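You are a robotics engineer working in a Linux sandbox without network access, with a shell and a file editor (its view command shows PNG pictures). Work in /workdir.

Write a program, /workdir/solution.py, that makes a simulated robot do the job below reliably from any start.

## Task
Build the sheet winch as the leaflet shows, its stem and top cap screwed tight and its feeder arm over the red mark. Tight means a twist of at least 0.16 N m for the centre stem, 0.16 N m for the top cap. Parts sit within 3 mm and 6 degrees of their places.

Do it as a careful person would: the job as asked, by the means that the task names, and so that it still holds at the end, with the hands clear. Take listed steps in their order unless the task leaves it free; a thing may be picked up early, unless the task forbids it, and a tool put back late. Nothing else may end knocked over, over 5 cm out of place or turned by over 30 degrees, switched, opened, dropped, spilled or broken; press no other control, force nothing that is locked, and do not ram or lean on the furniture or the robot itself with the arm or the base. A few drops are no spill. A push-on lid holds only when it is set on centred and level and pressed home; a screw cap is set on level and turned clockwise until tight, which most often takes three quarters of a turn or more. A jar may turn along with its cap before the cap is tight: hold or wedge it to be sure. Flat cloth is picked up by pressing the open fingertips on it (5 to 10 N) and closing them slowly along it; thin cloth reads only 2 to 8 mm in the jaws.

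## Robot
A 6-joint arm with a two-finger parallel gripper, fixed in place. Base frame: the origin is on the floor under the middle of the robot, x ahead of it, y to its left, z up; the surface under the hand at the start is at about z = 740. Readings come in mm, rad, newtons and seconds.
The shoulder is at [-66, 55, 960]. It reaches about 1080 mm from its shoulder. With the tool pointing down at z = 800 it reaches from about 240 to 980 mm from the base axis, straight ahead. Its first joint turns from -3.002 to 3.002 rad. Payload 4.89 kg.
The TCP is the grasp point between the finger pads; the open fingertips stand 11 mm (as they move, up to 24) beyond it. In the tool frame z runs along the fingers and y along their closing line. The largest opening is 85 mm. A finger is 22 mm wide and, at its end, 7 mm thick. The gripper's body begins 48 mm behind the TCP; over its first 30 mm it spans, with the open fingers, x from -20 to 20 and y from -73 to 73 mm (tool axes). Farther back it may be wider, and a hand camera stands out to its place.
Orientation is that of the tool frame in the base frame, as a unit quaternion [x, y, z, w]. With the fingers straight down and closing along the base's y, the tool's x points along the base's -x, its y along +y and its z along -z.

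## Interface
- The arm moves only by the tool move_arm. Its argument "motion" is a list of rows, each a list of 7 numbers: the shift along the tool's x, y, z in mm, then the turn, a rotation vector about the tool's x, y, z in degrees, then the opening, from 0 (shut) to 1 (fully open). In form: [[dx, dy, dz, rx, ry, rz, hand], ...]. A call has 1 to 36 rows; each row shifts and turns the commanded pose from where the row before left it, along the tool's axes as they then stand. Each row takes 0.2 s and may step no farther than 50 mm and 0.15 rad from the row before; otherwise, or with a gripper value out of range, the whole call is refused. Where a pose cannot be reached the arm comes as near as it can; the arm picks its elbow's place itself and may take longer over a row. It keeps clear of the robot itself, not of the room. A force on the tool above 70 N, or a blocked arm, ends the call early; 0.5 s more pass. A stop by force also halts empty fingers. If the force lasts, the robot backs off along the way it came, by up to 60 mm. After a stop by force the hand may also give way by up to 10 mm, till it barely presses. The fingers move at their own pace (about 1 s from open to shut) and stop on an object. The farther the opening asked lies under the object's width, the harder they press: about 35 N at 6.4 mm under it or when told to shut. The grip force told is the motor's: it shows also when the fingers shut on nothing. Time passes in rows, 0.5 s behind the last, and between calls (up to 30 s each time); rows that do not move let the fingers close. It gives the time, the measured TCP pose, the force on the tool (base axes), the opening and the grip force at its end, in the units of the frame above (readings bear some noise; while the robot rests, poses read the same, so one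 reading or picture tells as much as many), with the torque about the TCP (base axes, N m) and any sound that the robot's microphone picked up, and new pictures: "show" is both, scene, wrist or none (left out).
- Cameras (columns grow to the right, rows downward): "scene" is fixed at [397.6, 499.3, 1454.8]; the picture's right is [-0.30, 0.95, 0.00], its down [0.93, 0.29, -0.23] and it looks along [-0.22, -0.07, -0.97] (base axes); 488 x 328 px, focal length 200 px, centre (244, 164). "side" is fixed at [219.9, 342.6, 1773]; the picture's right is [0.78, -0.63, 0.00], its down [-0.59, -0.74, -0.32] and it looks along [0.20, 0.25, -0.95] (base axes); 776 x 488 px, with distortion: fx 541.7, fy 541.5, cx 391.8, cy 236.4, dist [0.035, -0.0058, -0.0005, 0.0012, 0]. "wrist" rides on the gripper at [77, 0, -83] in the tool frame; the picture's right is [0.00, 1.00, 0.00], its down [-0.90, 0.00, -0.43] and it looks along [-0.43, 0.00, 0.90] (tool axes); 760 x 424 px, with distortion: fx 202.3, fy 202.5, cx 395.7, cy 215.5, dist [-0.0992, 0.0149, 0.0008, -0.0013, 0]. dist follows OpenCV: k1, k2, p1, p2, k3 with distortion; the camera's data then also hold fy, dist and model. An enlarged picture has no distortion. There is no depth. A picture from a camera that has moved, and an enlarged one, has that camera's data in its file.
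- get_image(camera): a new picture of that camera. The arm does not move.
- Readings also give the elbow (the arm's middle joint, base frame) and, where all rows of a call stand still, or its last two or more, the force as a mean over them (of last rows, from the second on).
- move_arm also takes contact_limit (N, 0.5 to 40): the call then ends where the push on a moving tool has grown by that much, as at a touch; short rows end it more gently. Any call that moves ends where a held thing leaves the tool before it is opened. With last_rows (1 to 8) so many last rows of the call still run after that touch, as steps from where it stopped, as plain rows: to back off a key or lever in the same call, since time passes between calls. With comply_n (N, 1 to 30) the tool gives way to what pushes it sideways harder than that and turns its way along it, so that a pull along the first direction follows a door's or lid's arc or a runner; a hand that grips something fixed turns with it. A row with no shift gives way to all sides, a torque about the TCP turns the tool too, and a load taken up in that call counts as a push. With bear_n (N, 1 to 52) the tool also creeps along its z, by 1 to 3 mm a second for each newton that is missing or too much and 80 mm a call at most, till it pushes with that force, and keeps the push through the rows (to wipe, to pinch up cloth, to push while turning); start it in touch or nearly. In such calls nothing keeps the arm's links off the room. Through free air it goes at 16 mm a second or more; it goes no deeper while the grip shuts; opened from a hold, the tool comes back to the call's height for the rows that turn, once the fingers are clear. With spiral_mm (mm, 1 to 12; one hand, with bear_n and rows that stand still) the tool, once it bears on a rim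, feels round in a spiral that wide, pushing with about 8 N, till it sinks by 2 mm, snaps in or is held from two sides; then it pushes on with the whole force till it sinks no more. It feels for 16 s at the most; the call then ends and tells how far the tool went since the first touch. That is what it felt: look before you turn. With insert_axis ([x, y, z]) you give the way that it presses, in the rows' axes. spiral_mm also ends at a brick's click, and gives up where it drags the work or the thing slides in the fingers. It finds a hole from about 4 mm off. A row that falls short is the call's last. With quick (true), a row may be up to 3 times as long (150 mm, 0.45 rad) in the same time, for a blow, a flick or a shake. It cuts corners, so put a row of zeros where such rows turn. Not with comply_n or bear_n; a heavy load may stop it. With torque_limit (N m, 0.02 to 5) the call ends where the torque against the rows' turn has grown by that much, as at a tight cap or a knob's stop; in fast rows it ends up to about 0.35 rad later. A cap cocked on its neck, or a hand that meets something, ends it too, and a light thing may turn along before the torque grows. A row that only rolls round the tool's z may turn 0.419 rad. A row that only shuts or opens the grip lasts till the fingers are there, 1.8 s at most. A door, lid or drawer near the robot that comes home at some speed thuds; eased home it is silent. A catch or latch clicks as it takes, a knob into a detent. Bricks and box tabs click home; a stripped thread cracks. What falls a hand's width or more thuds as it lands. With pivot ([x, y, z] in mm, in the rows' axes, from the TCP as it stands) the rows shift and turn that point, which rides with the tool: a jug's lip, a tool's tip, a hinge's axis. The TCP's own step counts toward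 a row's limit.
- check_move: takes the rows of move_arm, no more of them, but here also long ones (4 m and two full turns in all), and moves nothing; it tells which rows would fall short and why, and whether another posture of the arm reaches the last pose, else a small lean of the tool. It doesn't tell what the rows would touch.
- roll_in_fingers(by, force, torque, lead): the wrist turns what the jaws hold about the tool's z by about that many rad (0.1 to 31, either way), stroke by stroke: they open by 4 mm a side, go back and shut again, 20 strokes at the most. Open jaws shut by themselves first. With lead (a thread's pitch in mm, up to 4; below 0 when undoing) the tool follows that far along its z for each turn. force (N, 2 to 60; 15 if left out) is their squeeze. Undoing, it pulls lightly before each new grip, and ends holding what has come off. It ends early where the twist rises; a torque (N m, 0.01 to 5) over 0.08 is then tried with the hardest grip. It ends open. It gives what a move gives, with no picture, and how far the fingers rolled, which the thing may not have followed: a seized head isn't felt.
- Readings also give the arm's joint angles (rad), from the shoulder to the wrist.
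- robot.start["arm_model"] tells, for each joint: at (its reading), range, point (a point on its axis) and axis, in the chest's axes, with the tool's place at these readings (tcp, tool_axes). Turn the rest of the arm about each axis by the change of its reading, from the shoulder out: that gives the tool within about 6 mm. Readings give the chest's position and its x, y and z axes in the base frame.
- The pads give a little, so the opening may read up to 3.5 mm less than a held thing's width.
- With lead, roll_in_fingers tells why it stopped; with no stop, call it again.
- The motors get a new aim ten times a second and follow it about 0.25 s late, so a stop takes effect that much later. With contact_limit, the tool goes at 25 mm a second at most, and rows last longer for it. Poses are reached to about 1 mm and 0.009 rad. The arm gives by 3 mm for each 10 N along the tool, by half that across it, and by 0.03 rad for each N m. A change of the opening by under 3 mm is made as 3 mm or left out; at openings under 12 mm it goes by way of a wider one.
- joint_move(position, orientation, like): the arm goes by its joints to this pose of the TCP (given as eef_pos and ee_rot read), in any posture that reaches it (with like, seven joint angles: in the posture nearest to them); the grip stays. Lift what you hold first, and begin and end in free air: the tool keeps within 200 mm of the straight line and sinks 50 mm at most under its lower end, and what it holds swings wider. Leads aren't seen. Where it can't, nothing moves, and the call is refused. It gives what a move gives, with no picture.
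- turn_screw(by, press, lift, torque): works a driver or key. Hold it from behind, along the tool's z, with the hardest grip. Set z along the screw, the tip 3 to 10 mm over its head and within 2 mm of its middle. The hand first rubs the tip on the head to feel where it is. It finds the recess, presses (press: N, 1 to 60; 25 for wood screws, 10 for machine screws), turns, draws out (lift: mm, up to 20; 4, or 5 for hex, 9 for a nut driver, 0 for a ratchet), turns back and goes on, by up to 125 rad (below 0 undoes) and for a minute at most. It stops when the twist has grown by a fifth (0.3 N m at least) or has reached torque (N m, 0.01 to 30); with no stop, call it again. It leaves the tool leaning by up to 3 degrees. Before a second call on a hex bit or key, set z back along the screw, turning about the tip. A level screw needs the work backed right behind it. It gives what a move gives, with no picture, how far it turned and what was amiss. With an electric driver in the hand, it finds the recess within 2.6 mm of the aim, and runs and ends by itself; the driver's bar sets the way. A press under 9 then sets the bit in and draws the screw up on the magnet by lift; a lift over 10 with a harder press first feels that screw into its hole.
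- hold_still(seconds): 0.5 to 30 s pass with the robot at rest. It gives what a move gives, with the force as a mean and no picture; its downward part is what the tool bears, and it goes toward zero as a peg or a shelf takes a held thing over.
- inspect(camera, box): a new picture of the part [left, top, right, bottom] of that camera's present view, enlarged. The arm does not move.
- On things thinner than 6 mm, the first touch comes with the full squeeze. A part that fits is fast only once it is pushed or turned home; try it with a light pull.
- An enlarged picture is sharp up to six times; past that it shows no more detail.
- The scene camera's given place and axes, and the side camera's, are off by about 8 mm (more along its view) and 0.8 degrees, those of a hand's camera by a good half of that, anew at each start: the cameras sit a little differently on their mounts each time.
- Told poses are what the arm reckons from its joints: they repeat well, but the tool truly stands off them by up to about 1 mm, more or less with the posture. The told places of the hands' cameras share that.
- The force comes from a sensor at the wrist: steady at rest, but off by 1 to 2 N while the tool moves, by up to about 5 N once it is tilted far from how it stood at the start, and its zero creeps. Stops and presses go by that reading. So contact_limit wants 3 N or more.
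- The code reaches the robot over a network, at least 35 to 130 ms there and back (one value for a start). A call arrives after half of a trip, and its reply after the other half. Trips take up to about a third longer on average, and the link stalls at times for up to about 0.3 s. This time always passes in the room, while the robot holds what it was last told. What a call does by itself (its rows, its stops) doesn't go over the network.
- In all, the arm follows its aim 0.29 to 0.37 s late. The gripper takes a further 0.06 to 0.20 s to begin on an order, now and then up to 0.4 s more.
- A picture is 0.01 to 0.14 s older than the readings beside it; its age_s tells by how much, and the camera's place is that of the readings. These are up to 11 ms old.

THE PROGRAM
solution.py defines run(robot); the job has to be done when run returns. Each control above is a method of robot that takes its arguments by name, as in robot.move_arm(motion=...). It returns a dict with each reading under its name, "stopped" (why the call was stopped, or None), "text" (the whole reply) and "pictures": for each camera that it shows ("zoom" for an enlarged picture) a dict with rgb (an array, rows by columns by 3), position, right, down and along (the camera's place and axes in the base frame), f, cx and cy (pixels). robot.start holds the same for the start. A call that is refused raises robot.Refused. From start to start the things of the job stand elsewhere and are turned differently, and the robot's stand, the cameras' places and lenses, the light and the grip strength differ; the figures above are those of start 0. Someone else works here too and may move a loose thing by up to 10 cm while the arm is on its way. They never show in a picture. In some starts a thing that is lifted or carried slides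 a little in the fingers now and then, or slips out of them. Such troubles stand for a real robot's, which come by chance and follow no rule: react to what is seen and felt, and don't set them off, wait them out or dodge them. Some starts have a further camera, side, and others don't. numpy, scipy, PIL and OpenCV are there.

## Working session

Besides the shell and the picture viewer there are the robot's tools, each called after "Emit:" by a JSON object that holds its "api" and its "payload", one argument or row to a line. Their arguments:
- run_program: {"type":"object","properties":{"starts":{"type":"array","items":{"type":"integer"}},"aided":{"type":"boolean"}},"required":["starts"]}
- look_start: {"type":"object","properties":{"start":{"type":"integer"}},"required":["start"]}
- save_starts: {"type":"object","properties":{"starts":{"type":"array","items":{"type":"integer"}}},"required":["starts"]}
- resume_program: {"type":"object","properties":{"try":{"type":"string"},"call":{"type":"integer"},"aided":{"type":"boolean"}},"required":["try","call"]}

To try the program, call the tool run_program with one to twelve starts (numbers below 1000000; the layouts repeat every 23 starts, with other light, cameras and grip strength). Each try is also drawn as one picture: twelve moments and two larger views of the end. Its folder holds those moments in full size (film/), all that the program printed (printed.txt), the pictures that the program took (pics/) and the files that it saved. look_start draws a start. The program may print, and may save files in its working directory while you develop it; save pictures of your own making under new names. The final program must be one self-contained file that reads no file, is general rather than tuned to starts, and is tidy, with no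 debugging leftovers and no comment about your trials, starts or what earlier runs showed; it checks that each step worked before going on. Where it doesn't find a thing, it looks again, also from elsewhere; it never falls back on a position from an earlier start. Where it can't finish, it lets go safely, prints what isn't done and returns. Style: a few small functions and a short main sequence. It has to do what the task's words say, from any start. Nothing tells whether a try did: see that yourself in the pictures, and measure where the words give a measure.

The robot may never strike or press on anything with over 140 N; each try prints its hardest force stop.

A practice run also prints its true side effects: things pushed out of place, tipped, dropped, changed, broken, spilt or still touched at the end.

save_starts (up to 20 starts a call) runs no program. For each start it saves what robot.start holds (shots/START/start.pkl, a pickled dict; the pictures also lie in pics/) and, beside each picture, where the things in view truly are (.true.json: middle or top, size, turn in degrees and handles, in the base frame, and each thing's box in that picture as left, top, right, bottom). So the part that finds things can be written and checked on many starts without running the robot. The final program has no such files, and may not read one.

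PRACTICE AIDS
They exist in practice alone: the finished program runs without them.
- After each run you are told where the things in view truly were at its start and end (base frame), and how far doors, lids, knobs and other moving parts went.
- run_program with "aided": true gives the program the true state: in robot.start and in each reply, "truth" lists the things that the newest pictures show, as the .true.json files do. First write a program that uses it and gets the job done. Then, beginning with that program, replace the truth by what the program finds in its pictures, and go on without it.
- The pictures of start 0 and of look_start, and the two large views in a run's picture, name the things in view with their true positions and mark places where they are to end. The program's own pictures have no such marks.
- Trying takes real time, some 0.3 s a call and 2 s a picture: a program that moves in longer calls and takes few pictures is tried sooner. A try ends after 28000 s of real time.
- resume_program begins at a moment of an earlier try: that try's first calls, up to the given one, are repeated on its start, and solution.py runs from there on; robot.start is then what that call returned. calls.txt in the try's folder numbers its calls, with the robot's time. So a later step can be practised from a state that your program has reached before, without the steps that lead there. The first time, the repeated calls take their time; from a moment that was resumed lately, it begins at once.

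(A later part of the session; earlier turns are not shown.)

View /tmp/m1.png

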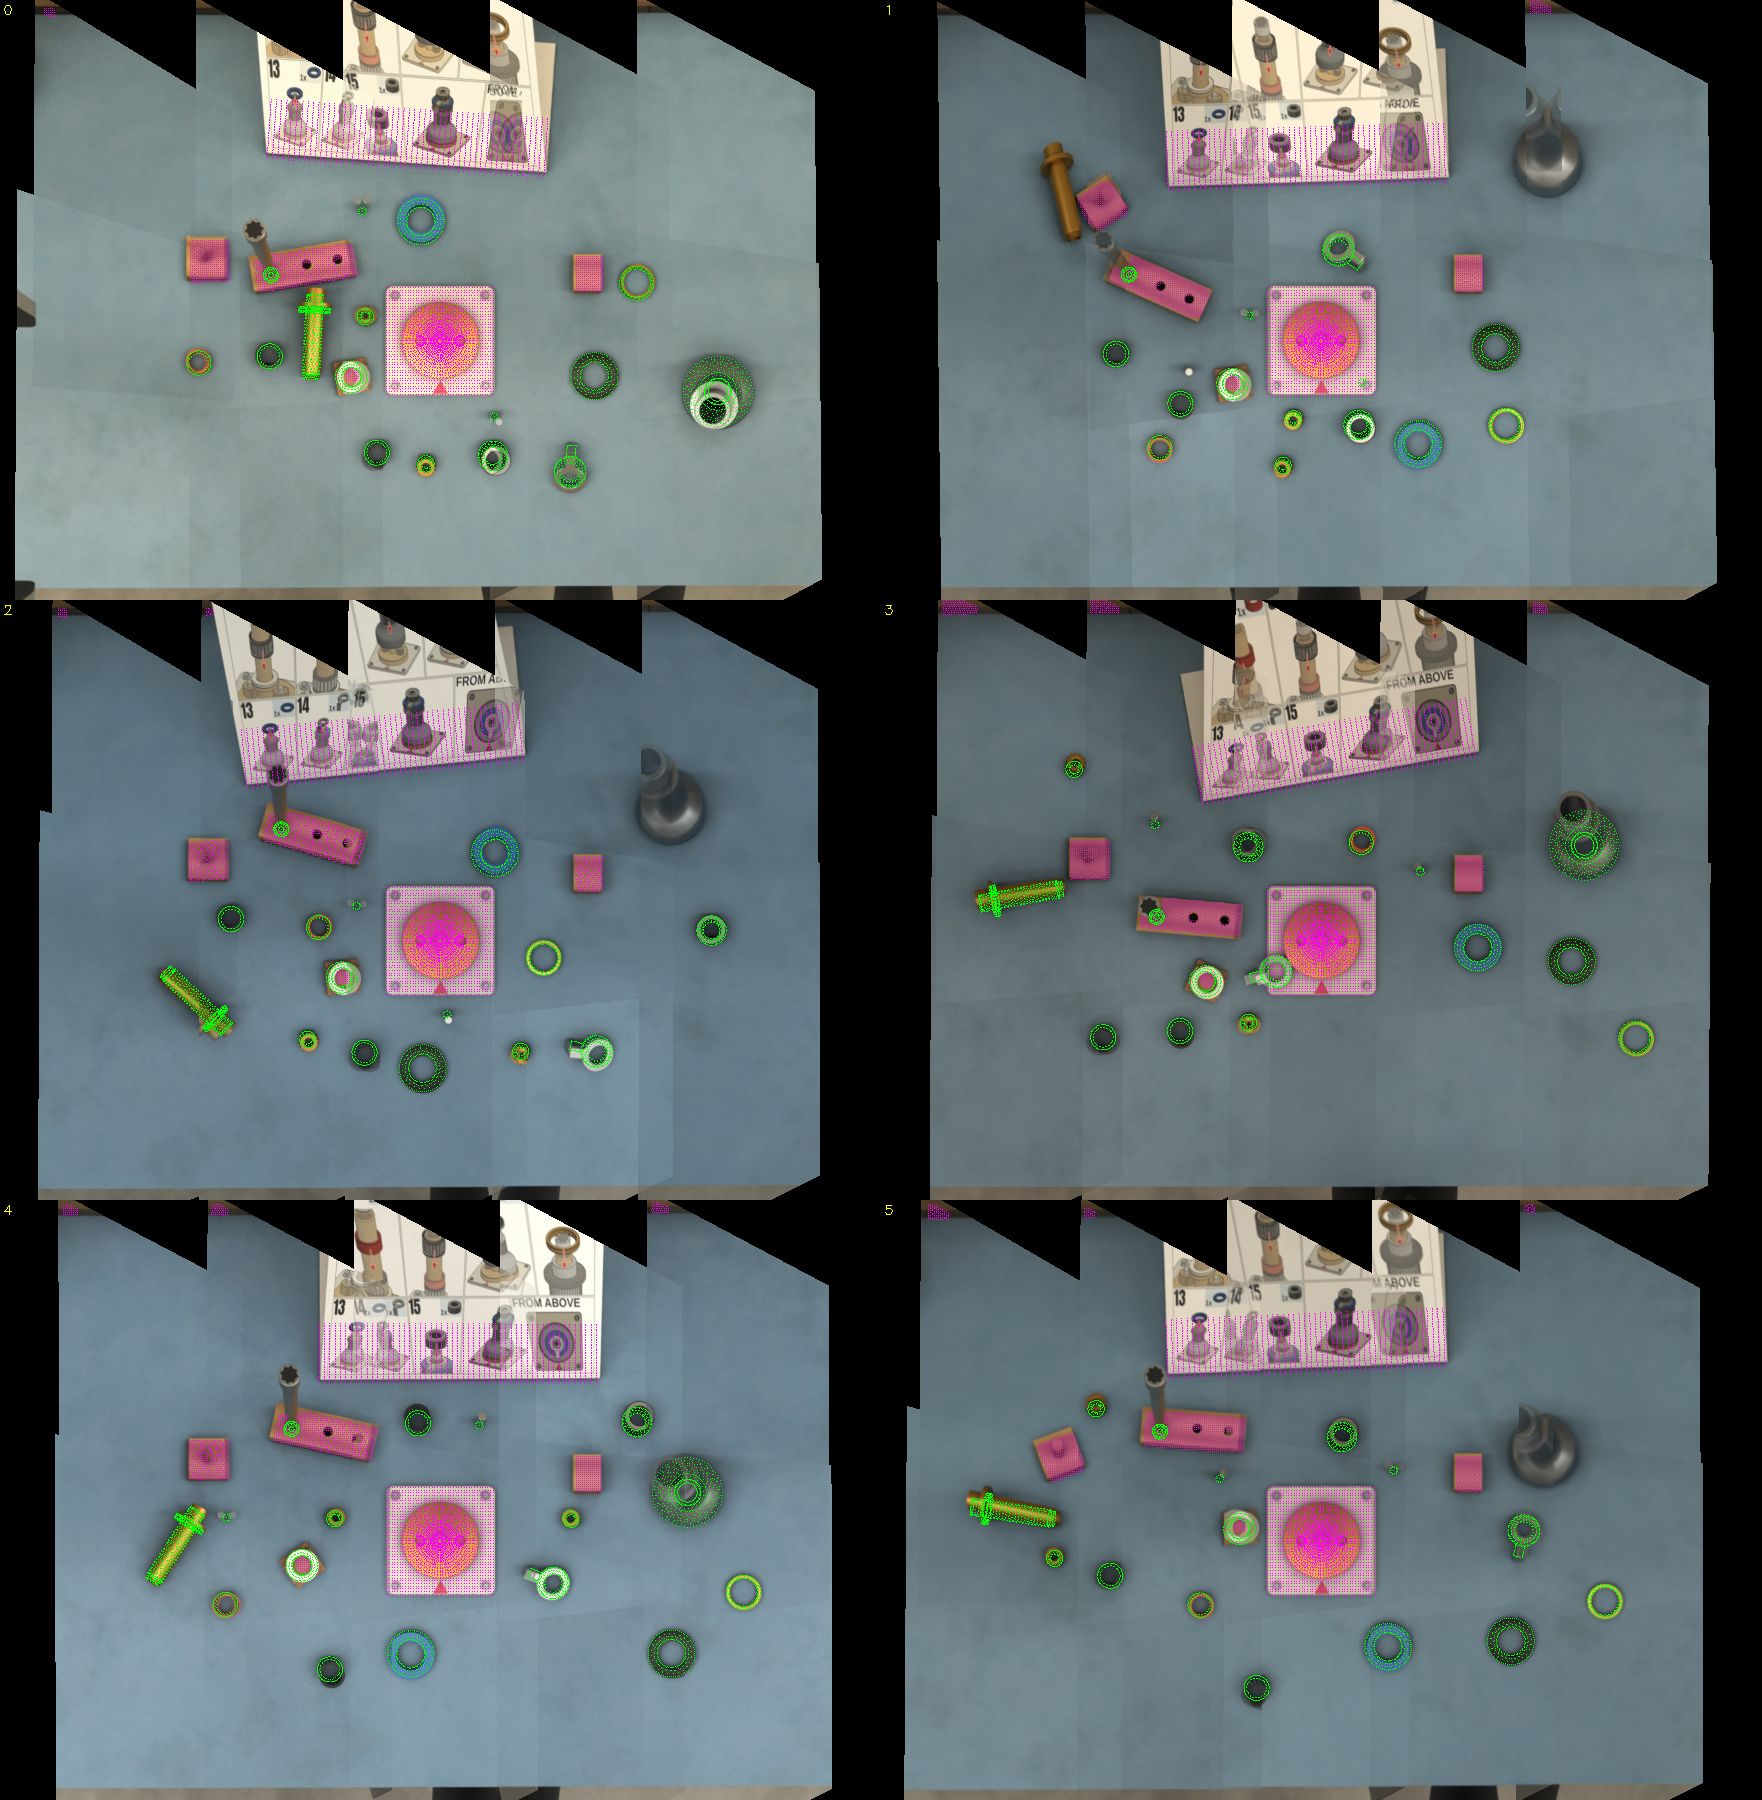

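```bash
cd /workdir; ls -la . src dev data | head -100; cat src/a_geom.py src/b_arm.py
```

```text
.:
total 56
drwxr-xr-x  9 agent agent  4096 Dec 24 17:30 .
drwxr-xr-x 22 root  root   4096 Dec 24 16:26 ..
drwxr-xr-x  2 agent agent  4096 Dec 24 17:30 data
drwxr-xr-x  2 agent agent  4096 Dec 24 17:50 dev
drwxr-xr-x  2 agent agent  4096 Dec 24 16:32 pics
drwxr-xr-x 23 agent agent  4096 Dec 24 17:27 runs
drwxr-xr-x 14 agent agent  4096 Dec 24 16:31 shots
-rw-r--r--  1 agent agent 16983 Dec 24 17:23 solution.py
drwxr-xr-x  2 agent agent  4096 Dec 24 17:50 src
drwxr-xr-x  3 agent agent  4096 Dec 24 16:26 start0

data:
total 151660
drwxr-xr-x 2 agent agent     4096 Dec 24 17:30 .
drwxr-xr-x 9 agent agent     4096 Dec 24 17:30 ..
-rw-r--r-- 1 agent agent      358 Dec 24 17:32 cal0.pkl
-rw-r--r-- 1 agent agent      358 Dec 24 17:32 cal1.pkl
-rw-r--r-- 1 agent agent      358 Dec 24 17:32 cal10.pkl
-rw-r--r-- 1 agent agent      358 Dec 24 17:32 cal11.pkl
-rw-r--r-- 1 agent agent      358 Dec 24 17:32 cal2.pkl
-rw-r--r-- 1 agent agent      358 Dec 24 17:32 cal3.pkl
-rw-r--r-- 1 agent agent      358 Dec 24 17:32 cal4.pkl
-rw-r--r-- 1 agent agent      358 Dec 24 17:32 cal5.pkl
-rw-r--r-- 1 agent agent      358 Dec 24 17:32 cal6.pkl
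-rw-r--r-- 1 agent agent      358 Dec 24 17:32 cal7.pkl
-rw-r--r-- 1 agent agent      358 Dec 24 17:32 cal8.pkl
-rw-r--r-- 1 agent agent      358 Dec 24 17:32 cal9.pkl
-rw-r--r-- 1 agent agent 15083473 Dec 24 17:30 s0.pkl
-rw-r--r-- 1 agent agent 11766254 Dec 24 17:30 s1.pkl
-rw-r--r-- 1 agent agent 12654880 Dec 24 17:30 s10.pkl
-rw-r--r-- 1 agent agent  9977795 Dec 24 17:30 s11.pkl
-rw-r--r-- 1 agent agent 12337804 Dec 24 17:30 s2.pkl
-rw-r--r-- 1 agent agent 11294873 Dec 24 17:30 s3.pkl
-rw-r--r-- 1 agent agent 14835676 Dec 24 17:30 s4.pkl
-rw-r--r-- 1 agent agent 11818478 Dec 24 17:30 s5.pkl
-rw-r--r-- 1 agent agent 13625282 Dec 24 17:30 s6.pkl
-rw-r--r-- 1 agent agent 14672695 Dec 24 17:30 s7.pkl
-rw-r--r-- 1 agent agent 13423838 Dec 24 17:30 s8.pkl
-rw-r--r-- 1 agent agent 13729477 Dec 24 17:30 s9.pkl

dev:
total 124
drwxr-xr-x 2 agent agent 4096 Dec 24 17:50 .
drwxr-xr-x 9 agent agent 4096 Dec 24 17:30 ..
-rw-r--r-- 1 agent agent  248 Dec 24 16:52 cal0.npy
-rw-r--r-- 1 agent agent  906 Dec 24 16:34 e1.py
-rw-r--r-- 1 agent agent 1540 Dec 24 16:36 e2.py
-rw-r--r-- 1 agent agent  817 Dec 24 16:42 e3.py
-rw-r--r-- 1 agent agent 1453 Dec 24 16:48 e4.py
-rw-r--r-- 1 agent agent 1099 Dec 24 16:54 e5.py
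-rw-r--r-- 1 agent agent 1639 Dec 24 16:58 e6.py
-rw-r--r-- 1 agent agent 2454 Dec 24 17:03 e7.py
-rw-r--r-- 1 agent agent 2309 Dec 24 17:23 e8.py
-rw-r--r-- 1 agent agent   38 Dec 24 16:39 last.sh
-rw-r--r-- 1 agent agent 1783 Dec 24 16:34 lib0.py
-rw-r--r-- 1 agent agent 5858 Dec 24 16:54 lib1.py
-rw-r--r-- 1 agent agent  625 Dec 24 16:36 mont.py
-rw-r--r-- 1 agent agent 2887 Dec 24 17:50 off.py
-rw-r--r-- 1 agent agent  302 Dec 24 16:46 t1.py
-rw-r--r-- 1 agent agent 2440 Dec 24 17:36 t10.py
-rw-r--r-- 1 agent agent 1584 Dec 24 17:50 t11.py
-rw-r--r-- 1 agent agent 1767 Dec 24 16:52 t2.py
-rw-r--r-- 1 agent agent 1421 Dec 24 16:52 t3.py
-rw-r--r-- 1 agent agent 1460 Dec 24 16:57 t4.py
-rw-r--r-- 1 agent agent 1301 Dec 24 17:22 t5.py
-rw-r--r-- 1 agent agent 1469 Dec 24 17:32 t6.py
-rw-r--r-- 1 agent agent  701 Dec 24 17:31 t7.py
-rw-r--r-- 1 agent agent  980 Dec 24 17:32 t8.py
-rw-r--r-- 1 agent agent 1740 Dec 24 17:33 t9.py
-rw-r--r-- 1 agent agent 2714 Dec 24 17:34 tune.py
-rw-r--r-- 1 agent agent 1377 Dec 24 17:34 tune2.py
-rw-r--r-- 1 agent agent 2158 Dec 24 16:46 vis0.py

src:
total 48
drwxr-xr-x 2 agent agent 4096 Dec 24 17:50 .
drwxr-xr-x 9 agent agent 4096 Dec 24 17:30 ..
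-rw-r--r-- 1 agent agent 1769 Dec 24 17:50 a_geom.py
-rw-r--r-- 1 agent agent 5161 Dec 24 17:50 b_arm.py
-rw-r--r-- 1 agent agent 8512 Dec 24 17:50 c_view.py
-rw-r--r-- 1 agent agent 4910 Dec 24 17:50 d_parts.py
-rw-r--r-- 1 agent agent 4888 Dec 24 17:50 e_bench.py
"""Builds the sheet winch with the wrist camera and the force sensor.

Lengths are in mm, angles in rad. A pose is a 4 x 4 matrix in the base frame.
A part's frame has its origin in the middle of its underside and z along its axis.
"""
import cv2
import numpy as np
from scipy.optimize import least_squares
from scipy.spatial import cKDTree
from scipy.spatial.transform import Rotation

TABLE = 740.0
UP = np.array([0.0, 0.0, 1.0])


class Trouble(Exception):
    """A step did not work."""


# ---------------------------------------------------------------- geometry

def unit(v):
    return v / np.maximum(np.linalg.norm(v, axis=-1, keepdims=True), 1e-9)


def heading(angle):
    return np.stack([np.cos(angle), np.sin(angle), np.zeros_like(angle)], -1)


def pose(shift=(0, 0, 0), turn=(0, 0, 0)):
    matrix = np.eye(4)
    matrix[:3, :3] = Rotation.from_rotvec(turn).as_matrix()
    matrix[:3, 3] = shift
    return matrix


def raised(frame, height):
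    return pose(height * UP) @ frame


def carry(frame, points):
    """Points given in a frame, or in a stack of frames, in the frame's parent."""
    return points @ np.swapaxes(frame[..., :3, :3], -1, -2) + frame[..., None, :3, 3]


def step_between(first, second):
    """Shift and rotation vector that lead from one pose to the next, in the first one's axes."""
    step = np.linalg.inv(first) @ second
    return step[:3, 3], Rotation.from_matrix(step[:3, :3]).as_rotvec()


def circle(radius, height, centre=(0, 0)):
    count = int(np.clip(4 * radius, 32, 72))
    return radius * heading(np.linspace(0, 2 * np.pi, count + 1)) + [*centre, height]


def line(first, last, spacing=2.5):
    count = int(np.linalg.norm(np.subtract(last, first)) / spacing) + 2
    return np.linspace(first, last, count)


# ---------------------------------------------------------------- the arm

FULL_STRETCH = 808.0
ROLL_LIMIT = 2.95


def linkage(tool):
    """For tool poses: the wrist's place, the last link's direction and the arm plane's normal."""
    wrist = tool[..., :3, 3] - 242 * tool[..., :3, 2]
    x, y = wrist[..., 0] - 60, wrist[..., 1]
    side = heading(np.arctan2(y, x) + np.arccos(np.minimum(134 / np.hypot(x, y), 1)))
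    return wrist, unit(np.cross(tool[..., :3, 2], side)), side


def stretch(tool):
    wrist, link, side = linkage(tool)
    return np.linalg.norm(wrist - 100 * link - 134 * side - [60, 0, 960], axis=-1)


def roll(tool):
    """The last joint's angle: zero with the camera toward the robot."""
    link = linkage(tool)[1]
    return np.arctan2((link * tool[..., :3, 1]).sum(-1), -(link * tool[..., :3, 0]).sum(-1))


def tool_pose(point, along, angle):
    """The tool pose with this direction and roll, drawn in toward the robot if out of reach."""
    tool = pose(point)
    tool[:3, 2] = unit(along)
    for _ in range(4):
        _, link, side = linkage(tool)
        tool[:3, 0], tool[:3, 1] = -link, np.cross(link, tool[:3, 2])
        tool[:3, 3] -= max(stretch(tool) - FULL_STRETCH, 0) * np.cross(side, UP)
    return tool @ pose(turn=angle * UP)


def path(first, last, step=45.0):
    """Poses along a straight line, close enough together to be rows of a move."""
    ends = [np.r_[tool[:3, 3], tool[:3, 2], roll(tool)] for tool in (first, last)]
    count = 1
    while True:
        tools = [tool_pose(v[:3], v[3:6], v[6]) for v in np.linspace(*ends, count + 1)[1:-1]] + [last]
        steps = np.linalg.norm([step_between(a, b) for a, b in zip([first] + tools, tools)], axis=2)
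        excess = (steps / [step, 0.14]).max()
        if excess <= 1:
            return tools
        if count > 300:
            raise Trouble("the arm has no way to its next pose")
        count = int(np.ceil(count * excess))


def tip_depth(opening):
    """How far the fingertips stand beyond the TCP."""
    return np.interp(opening, [25, 35, 45, 55, 65, 75, 85], [24.4, 23.4, 22, 20.3, 17.8, 14.9, 11.2])


class Arm:
    """The robot, with its commanded pose (aim) and its measured pose (tool)."""

    def __init__(self, robot):
        self.robot = robot
        self.read(robot.start)
        self.aim, self.opening = self.tool, min(self.width, 85.0)
        self.mount = np.zeros(6)
        self.lens = View(robot.start["pictures"]["wrist"], self.mount, self.tool)

    def read(self, reply):
        self.tool = pose(reply["eef_pos"], Rotation.from_quat(reply["ee_rot"]).as_rotvec())
        self.width, self.force = reply["gripper_width"], np.array(reply["ft_force"])
        return reply["stopped"]

    def follow(self, tools, **options):
        """Runs through the poses and comes to rest. Tells whether something stopped the arm."""
        tools = list(tools) + [tools[-1]] * (not options)
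        steps = [step_between(a, b) for a, b in zip([self.aim] + tools, tools)]
        rows = [[*shift.tolist(), *np.degrees(turn).tolist(), self.opening / 85] for shift, turn in steps]
        for first in range(0, len(rows), 36):
            stopped = self.read(self.robot.move_arm(motion=rows[first:first + 36], **options))
            self.aim = tools[:first + 36][-1]
            if stopped or np.linalg.norm((self.aim - self.tool)[:3, 3]) > 15:
                self.aim = self.tool
                return True
        return False

    def go(self, *goals, step=45.0):
        tools = [tool for a, b in zip((self.aim,) + goals, goals) for tool in path(a, b, step)]
        if self.follow(tools):
            raise Trouble("the arm was stopped on its way")

    def feel(self, goal, force=5.0, step=5.0):
        """Moves gently toward the goal. Tells whether it touched something."""
        return self.follow(path(self.aim, goal, step), contact_limit=force)

    def settle(self, goal):
        """Goes to the goal and takes out what the measured pose is off by."""
        self.go(goal)
        for _ in range(3):
            shift, turn = step_between(self.tool, goal)
            if np.hypot(*(goal - self.tool)[:2, 3]) < 0.5 and np.linalg.norm(turn) < 0.012:
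                break
            self.go(self.aim @ pose(0.7 * shift, turn * (np.linalg.norm(turn) >= 0.012)))
            self.aim = goal

    def grip(self, opening):
        self.opening = float(np.clip(opening, 0, 85))
        self.read(self.robot.move_arm(motion=[[0, 0, 0, 0, 0, 0, self.opening / 85]]))

    def look(self, point, span):
        """An enlarged wrist picture that shows about span mm all round the point."""
        local = carry(self.lens.tool @ np.linalg.inv(self.tool), np.array([point]))
        size = np.array(self.lens.rgb.shape[1::-1])
        zoom = np.clip(size[1] * np.linalg.norm(local - self.lens.eye) / (2 * span * self.lens.focal), 1, 6)
        half = size / zoom / 2
        middle = np.clip(self.lens.project(local)[0], half, size - half)
        box = [int(v) for v in (*(middle - half), *(middle + half))]
        return View(self.robot.inspect(camera="wrist", box=box)["pictures"]["zoom"], self.mount, self.tool, point)
```

```bash
cd /workdir; cat src/c_view.py src/d_parts.py
```

```text
# ---------------------------------------------------------------- pictures

def edge_field(rgb):
    """Per pixel: the edge direction as a doubled angle (two numbers), and the squared contrast."""
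    smooth = cv2.GaussianBlur(rgb, (0, 0), 1.0)
    gx, gy = (cv2.Sobel(smooth, cv2.CV_32F, *order, scale=1 / 8) for order in ((1, 0), (0, 1)))
    xx, xy, yy = (cv2.transform(a * b, np.ones((1, 3))) for a, b in ((gx, gx), (gx, gy), (gy, gy)))
    return np.dstack([xx - yy, 2 * xy, xx + yy])


def doubled(vectors):
    x, y = np.moveaxis(unit(vectors), -1, 0)
    return np.stack([x * x - y * y, 2 * x * y], -1)


def sample(image, pixels):
    return cv2.remap(image, pixels.astype(np.float32), None, cv2.INTER_LINEAR, borderMode=cv2.BORDER_REPLICATE)


class View:
    """A wrist picture, with the camera's told pose and a correction (mount) to it."""

    def __init__(self, picture, mount, tool, target=None):
        axes = np.array([picture["right"], picture["down"], picture["along"]]).T
        self.told = pose(picture["position"], Rotation.from_matrix(axes).as_rotvec())
        self.eye, self.mount, self.tool, self.target = self.told[:3, 3], mount, tool, target
        self.focal, self.centre = picture["f"], np.array([picture["cx"], picture["cy"]])
        self.bend = picture.get("dist", (0, 0))[:2]
        self.rgb = np.asarray(picture["rgb"], np.float32)
        self.smooth, self.edges = cv2.GaussianBlur(self.rgb, (0, 0), 1.0), edge_field(self.rgb)
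        self.grain = max(np.sqrt(np.median(self.edges[..., 2])), 0.3)

    def project(self, points):
        camera = self.told @ pose(self.mount[:3], self.mount[3:])
        local = (points - camera[:3, 3]) @ camera[:3, :3]
        flat = np.clip(local[..., :2] / np.maximum(local[..., 2:], 1), -4, 4)
        squared = (flat ** 2).sum(-1, keepdims=True)
        return self.centre + self.focal * flat * (1 + self.bend[0] * squared + self.bend[1] * squared ** 2)

    def shows(self, points):
        pixels = self.project(points)
        return ((pixels > 2) & (pixels < np.subtract(self.rgb.shape[1::-1], 3))).all(-1)

    def colours(self, points):
        return sample(self.smooth, self.project(points))


def grid(centre, half, cell):
    """Points of a level square, rows along y and columns along x."""
    marks = np.arange(-half, half + cell / 2, cell)
    return np.dstack([*np.meshgrid(marks, marks), np.zeros((len(marks),) * 2)]) + centre


class Shape:
    """A turned part: its section as (radius, height) corners, and further edges as polylines."""

    def __init__(self, section, lines=()):
        self.section = np.array(section, float)
        self.radius, self.height = self.section.max(0)
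        self.floor = self.section[:, 1].min()
        self.lines = [circle(*corner) for corner in self.section if corner[0]] + list(lines)
        rims = np.concatenate([line(a, b, 5) for a, b in zip(self.section, self.section[1:])])
        self.cloud = np.concatenate([circle(*rim) for rim in rims] + list(lines))
        self.solid = np.zeros((700, 400), np.uint8)
        cv2.fillPoly(self.solid, [np.int32(np.round(4 * (self.section - [0, self.floor - 1])))], 1)
        self.solid = cv2.erode(self.solid, np.ones((3, 3)))

    def edges(self, frame, eye):
        """The short edge pieces that an eye sees: their starts and ends, in the part's frame."""
        eye = carry(np.linalg.inv(frame), eye[None])[0]
        lines = list(self.lines)
        for (r0, z0), (r1, z1) in zip(self.section, np.roll(self.section, -1, 0)):
            if r0 == r1 and z1 - z0 > 3 and np.hypot(*eye[:2]) > 2 * r0 > 0:
                for sign in (1, -1):
                    foot = r0 * heading(np.arctan2(eye[1], eye[0]) + sign * np.arccos(r0 / np.hypot(*eye[:2])))
                    lines.append(line(foot + z0 * UP, foot + z1 * UP))
        pieces = np.concatenate([np.stack([points[:-1], points[1:]], 1) for points in lines])
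        middles = pieces.mean(1)
        rays = middles[:, None] + unit(eye - middles)[:, None] * np.geomspace(1, 120, 30)[:, None]
        rows = np.clip(4 * (rays[..., 2] - self.floor + 1), 0, 699).round().astype(int)
        columns = np.clip(4 * np.hypot(rays[..., 0], rays[..., 1]), 0, 399).round().astype(int)
        return pieces[~self.solid[rows, columns].any(1)]


def edge_offsets(view, ends, window):
    """For edge pieces in pixels: their normals, and how far along these the picture has an edge."""
    normals = unit(ends[:, 1] - ends[:, 0])[:, ::-1] * [1, -1]
    marks = np.linspace(-2, 2, 41) * window
    field = sample(view.edges, ends.mean(1)[:, None] + marks[:, None] * normals[:, None])
    contrast = np.sqrt(np.maximum((field[..., :2] * doubled(normals)[:, None]).sum(-1), 0))
    inner = contrast[:, 1:-1]
    peaks = (inner >= contrast[:, :-2]) & (inner > contrast[:, 2:]) & (inner > 3 * view.grain)
    merit = peaks * np.sqrt(inner) * np.exp(-0.5 * (marks[1:-1] / window) ** 2)
    return normals, np.where(merit.max(1) > 0, marks[1:-1][merit.argmax(1)], 1e3)


def refine(shape, frame, views, doubt, windows=(2.0, 1.0, 1.0, 0.5, 0.5), axes=np.eye(3)):
    """Fits a shape's edges to pictures. Gives its pose and the share of its edges that were found.

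    doubt says how far the pose may be off, along and about the axes; where it is 0, it stays.
    """
    basis = np.diag(doubt)[np.array(doubt) > 0]
    middle = carry(frame, np.array([shape.height / 2 * UP]))[0]

    def moved(state):
        change = state @ basis
        return pose(middle + axes @ change[:3], axes @ change[3:]) @ pose(-middle) @ frame

    state, found = np.zeros(len(basis)), []
    for window in windows:
        slopes, gaps, found = [np.eye(len(basis))], [-state], []
        frames = [moved(state + nudge) for nudge in 0.01 * np.eye(len(basis) + 1, len(basis), -1)]
        for view in views:
            pieces = shape.edges(frames[0], view.eye)
            pieces = pieces[view.shows(carry(frames[0], pieces[:, 0]))]
            if len(pieces) < 20:
                continue
            ends = np.array([view.project(carry(each, pieces)) for each in frames])
            scale = view.focal / np.linalg.norm(view.eye - middle)
            width = max(window * scale, 1.2)
            normals, offsets = edge_offsets(view, ends[0], width)
            weights = (offsets < 1e3) / np.sqrt(1 + (2 * offsets / width) ** 2) / width
            slopes.append((((ends[1:] - ends[0]).mean(2) * normals).sum(-1) * weights).T / 0.01)
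            gaps.append(offsets * weights)
            found.extend(abs(offsets) < max(0.3 * scale, 1.0))
        state = state + np.linalg.lstsq(np.concatenate(slopes), np.concatenate(gaps), rcond=None)[0]
    return moved(state), np.mean(found or [0.0])


def correlate(image, points, weights, cell):
    """The weighted mean of an image over a level pattern of points, for every place of the pattern."""
    cells = np.round(points[:, :2] / cell).astype(int)
    size = abs(cells).max()
    kernel = np.zeros((2 * size + 1, 2 * size + 1), np.float32)
    np.add.at(kernel, tuple(cells.T[::-1] + size), weights / len(cells))
    return cv2.filter2D(image, -1, kernel, borderType=cv2.BORDER_CONSTANT)


def match(view, patterns, has_colour, half, cell):
    """Where level patterns of (edge pieces, coloured spots) fit a picture: shifts and pattern numbers."""
    level = patterns[0][1][:, 2].mean()
    points = grid(view.eye + (view.target - view.eye) * (level - view.eye[2]) / (view.target - view.eye)[2], half, cell)
    rgb, shown = view.colours(points), view.shows(points)
    coloured = (has_colour(rgb) & shown).astype(np.float32)
    if coloured.sum() * cell ** 2 < 30:
        return []
    left, top, width, height = cv2.boundingRect(cv2.dilate(coloured.astype(np.uint8), np.ones((15, 15))))
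    crop = np.s_[top:top + height, left:left + width]
    field = edge_field(rgb[crop])
    field = field[..., :2] / (field[..., 2:] + (3 * view.grain) ** 2) * shown[crop][..., None]
    fits = []
    for pieces, spots in patterns:
        across = -doubled((pieces[:, 1] - pieces[:, 0])[:, :2])
        edges = sum(correlate(field[..., k], pieces.mean(1), across[:, k], cell) for k in (0, 1))
        fits.append(edges * correlate(coloured[crop], spots, 1.0, cell) ** 2)
    best, which = np.max(fits, 0), np.argmax(fits, 0)
    peaks = np.argwhere((best == cv2.dilate(best, np.ones((11, 11)))) & (best > 0.2))
    peaks = sorted(map(tuple, peaks), key=lambda peak: -best[peak])[:6]
    return [(points[crop][peak] * [1, 1, 0], which[peak]) for peak in peaks]


# ---------------------------------------------------------------- the parts

# Against the white base plate: log(red / green), log(blue / green), their leeway, and log brightness.
COLOURS = {
    "steel": (-0.02, 0.05, 0.11, -1.0, 1.0),
    "grey": (-0.02, 0.05, 0.11, -2.5, 1.0),
    "black": (-0.02, 0.06, 0.11, -2.5, -0.8),
    "white": (-0.02, 0.03, 0.11, -0.35, 1.0),
    "brass": (0.25, -0.8, 0.25, -1.6, 1.0),
    "wood": (0.33, -0.38, 0.2, -1.8, 0.3),
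    "red": (0.8, 0.0, 0.35, -1.6, 1.0),
    "blue": (-0.45, 0.55, 0.22, -1.5, 0.5),
}


def is_colour(name, white, rgb):
    redness, blueness, leeway, darkest, brightest = COLOURS[name]
    red, green, blue = np.moveaxis(np.log((rgb + 1) / white), -1, 0)
    return (np.hypot(red - green - redness, blue - green - blueness) < leeway) & (darkest < green) & (green < brightest)


class Kind(Shape):
    """A kind of part. The fingertips take it at height grip, where it is width wide.

    rests lists how it may lie on the table, the usual way first: its tilt in degrees and
    how high it stands off the table. face is the radius at which its top shows its colour.
    """

    def __init__(self, name, section, colour, face, width, grip, rests=((0, 0), (90, 0)), lines=(), arm=()):
        super().__init__(section, [*lines, *arm])
        self.name, self.colour, self.width, self.grip, self.keyed = name, colour, width, grip, bool(arm)
        self.face = circle(face, self.height)
        if arm:
            self.face = np.concatenate([self.face[::2], (arm[0] + arm[1]) / 2])
        self.rests = []
        for tilt, lift in rests:
            turn = pose(turn=[0, np.radians(tilt), 0]) @ pose(-self.height / 2 * UP)
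            self.rests.append(raised(turn, TABLE + lift - carry(turn, self.cloud)[:, 2].min()))

    def middle(self, frame):
        return frame[:3, 3] + self.height / 2 * frame[:3, 2]

    def spots(self, frame):
        """Points that show the part's colour from above."""
        return carry(frame, self.face if frame[2, 2] > 0.7 else line(2 * UP, (self.height - 2) * UP))

    def pattern(self, frame):
        """The edges near the part's coloured spots as they look from above, and those spots."""
        pieces, spots = carry(frame, self.edges(frame, 5000 * UP)), self.spots(frame)
        near = 3.5 if frame[2, 2] > 0.99 else 15
        return pieces[abs(pieces[:, 0, 2] - spots[:, 2].mean()) < near], spots


def ring(hole, mouth, outside, height):
    corners = [(hole, 0), (outside, 0), (outside, height), (mouth, height)]
    return corners + [(hole, height - (mouth - hole))] * (mouth > hole)


DISC = Shape([(0, -15), (54.9, -15), (54.9, 0), (7.8, 0), (7.8, 12.7), (0, 12.7)],
             [circle(6.73, 0, (side, 0)) for side in (-29.54, 29.54)])
PIN = Kind("gear pin", [(0, 0), (4.85, 0), (6.05, 1.1), (6.05, 27.9), (4.85, 29), (0, 29)], "steel", 3, 12, 14)
GEAR = Kind("gear", ring(6.55, 7.3, 12.25, 14), "brass", 9.8, 28.5, 2.5)
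STEM = Kind("centre stem", [(9.2, 0), (13.2, 0), (13.2, 20), (23.9, 20), (23.9, 25.8), (13.2, 25.8), (13.2, 118.8),
                            (11.5, 118.8), (11.5, 126), (9.2, 126)], "brass", 10.4, 26.4, 52, [(96.2, 0), (0, 0)])
SHAFT = Kind("main shaft", [(0, 0), (8.5, 0), (8.5, 115.3), (11.4, 115.3), (11.4, 126.3), (10.65, 127), (0, 127)],
             "grey", 5, 22.8, 116, [(0, 4), (88.6, 0)])
WASHER = Kind("drum washer", ring(14.15, 15, 23.5, 4), "white", 19, 47, 0, [(0, 14), (0, 0)])
BEARING = Kind("bearing", ring(14.85, 14.85, 18.85, 20), "black", 16.8, 37.7, 5)
SPACER = Kind("red spacer", ring(14.1, 14.9, 18.2, 12), "red", 16.5, 36.4, 2)
DRUM = Kind("drum", [(40, 0), (52.1, 0), (52.1, 19), (28.1, 47), (28.1, 87), (20.1, 87), (20.1, 109.2), (19.05, 110),
                     (14.5, 110), (14.5, 70)], "steel", 16.8, 40, 90, [(0, 0), (109.5, 0)])
LOWER_JAW = Kind("lower jaw", [(20.65, 0), (35.05, 0), (35.05, 6.1), (21.7, 9), (20.65, 8)], "black", 28, 70, 1)
STRIPPER = Kind("stripper ring", ring(20.6, 21.4, 25.6, 6), "brass", 23.5, 51.6, 1)
UPPER_JAW = Kind("upper jaw", [(20.7, 0), (35.1, 3), (35.1, 9), (34.15, 10), (21.6, 10), (20.7, 9)], "blue", 28, 70, 2)
FEEDER = Kind("feeder arm", ring(14.1, 14.95, 23.65, 7.5), "steel", 19, 47.3, 0, [(-19, 0), (0, 24)],
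              arm=[line((24, side, 7.5), (43, side, 7.5), 0.6) for side in (6.65, -6.65)]
              + [line((43, -6.65, 7.5), (43, 6.65, 7.5), 0.6)])
CAP = Kind("top cap", ring(12.65, 13.45, 22.1, 19), "steel", 17.5, 44, 4, lines=[circle(14.95, 19), circle(20.15, 19)])

# The leaflet's steps: each part's seat, along the line of the pin holes and above the base's disc.
STEPS = [(PIN, 29.54, -10), (PIN, -29.54, -10), (GEAR, 29.54, 0), (GEAR, -29.54, 0), (STEM, 0, 0), (SHAFT, 0, 13),
         (WASHER, 0, 26), (BEARING, 0, 30), (SPACER, 0, 50), (BEARING, 0, 62), (DRUM, 0, 1), (LOWER_JAW, 0, 88),
         (STRIPPER, 0, 97), (UPPER_JAW, 0, 103), (FEEDER, 0, 113), (CAP, 0, 120.5)]
```

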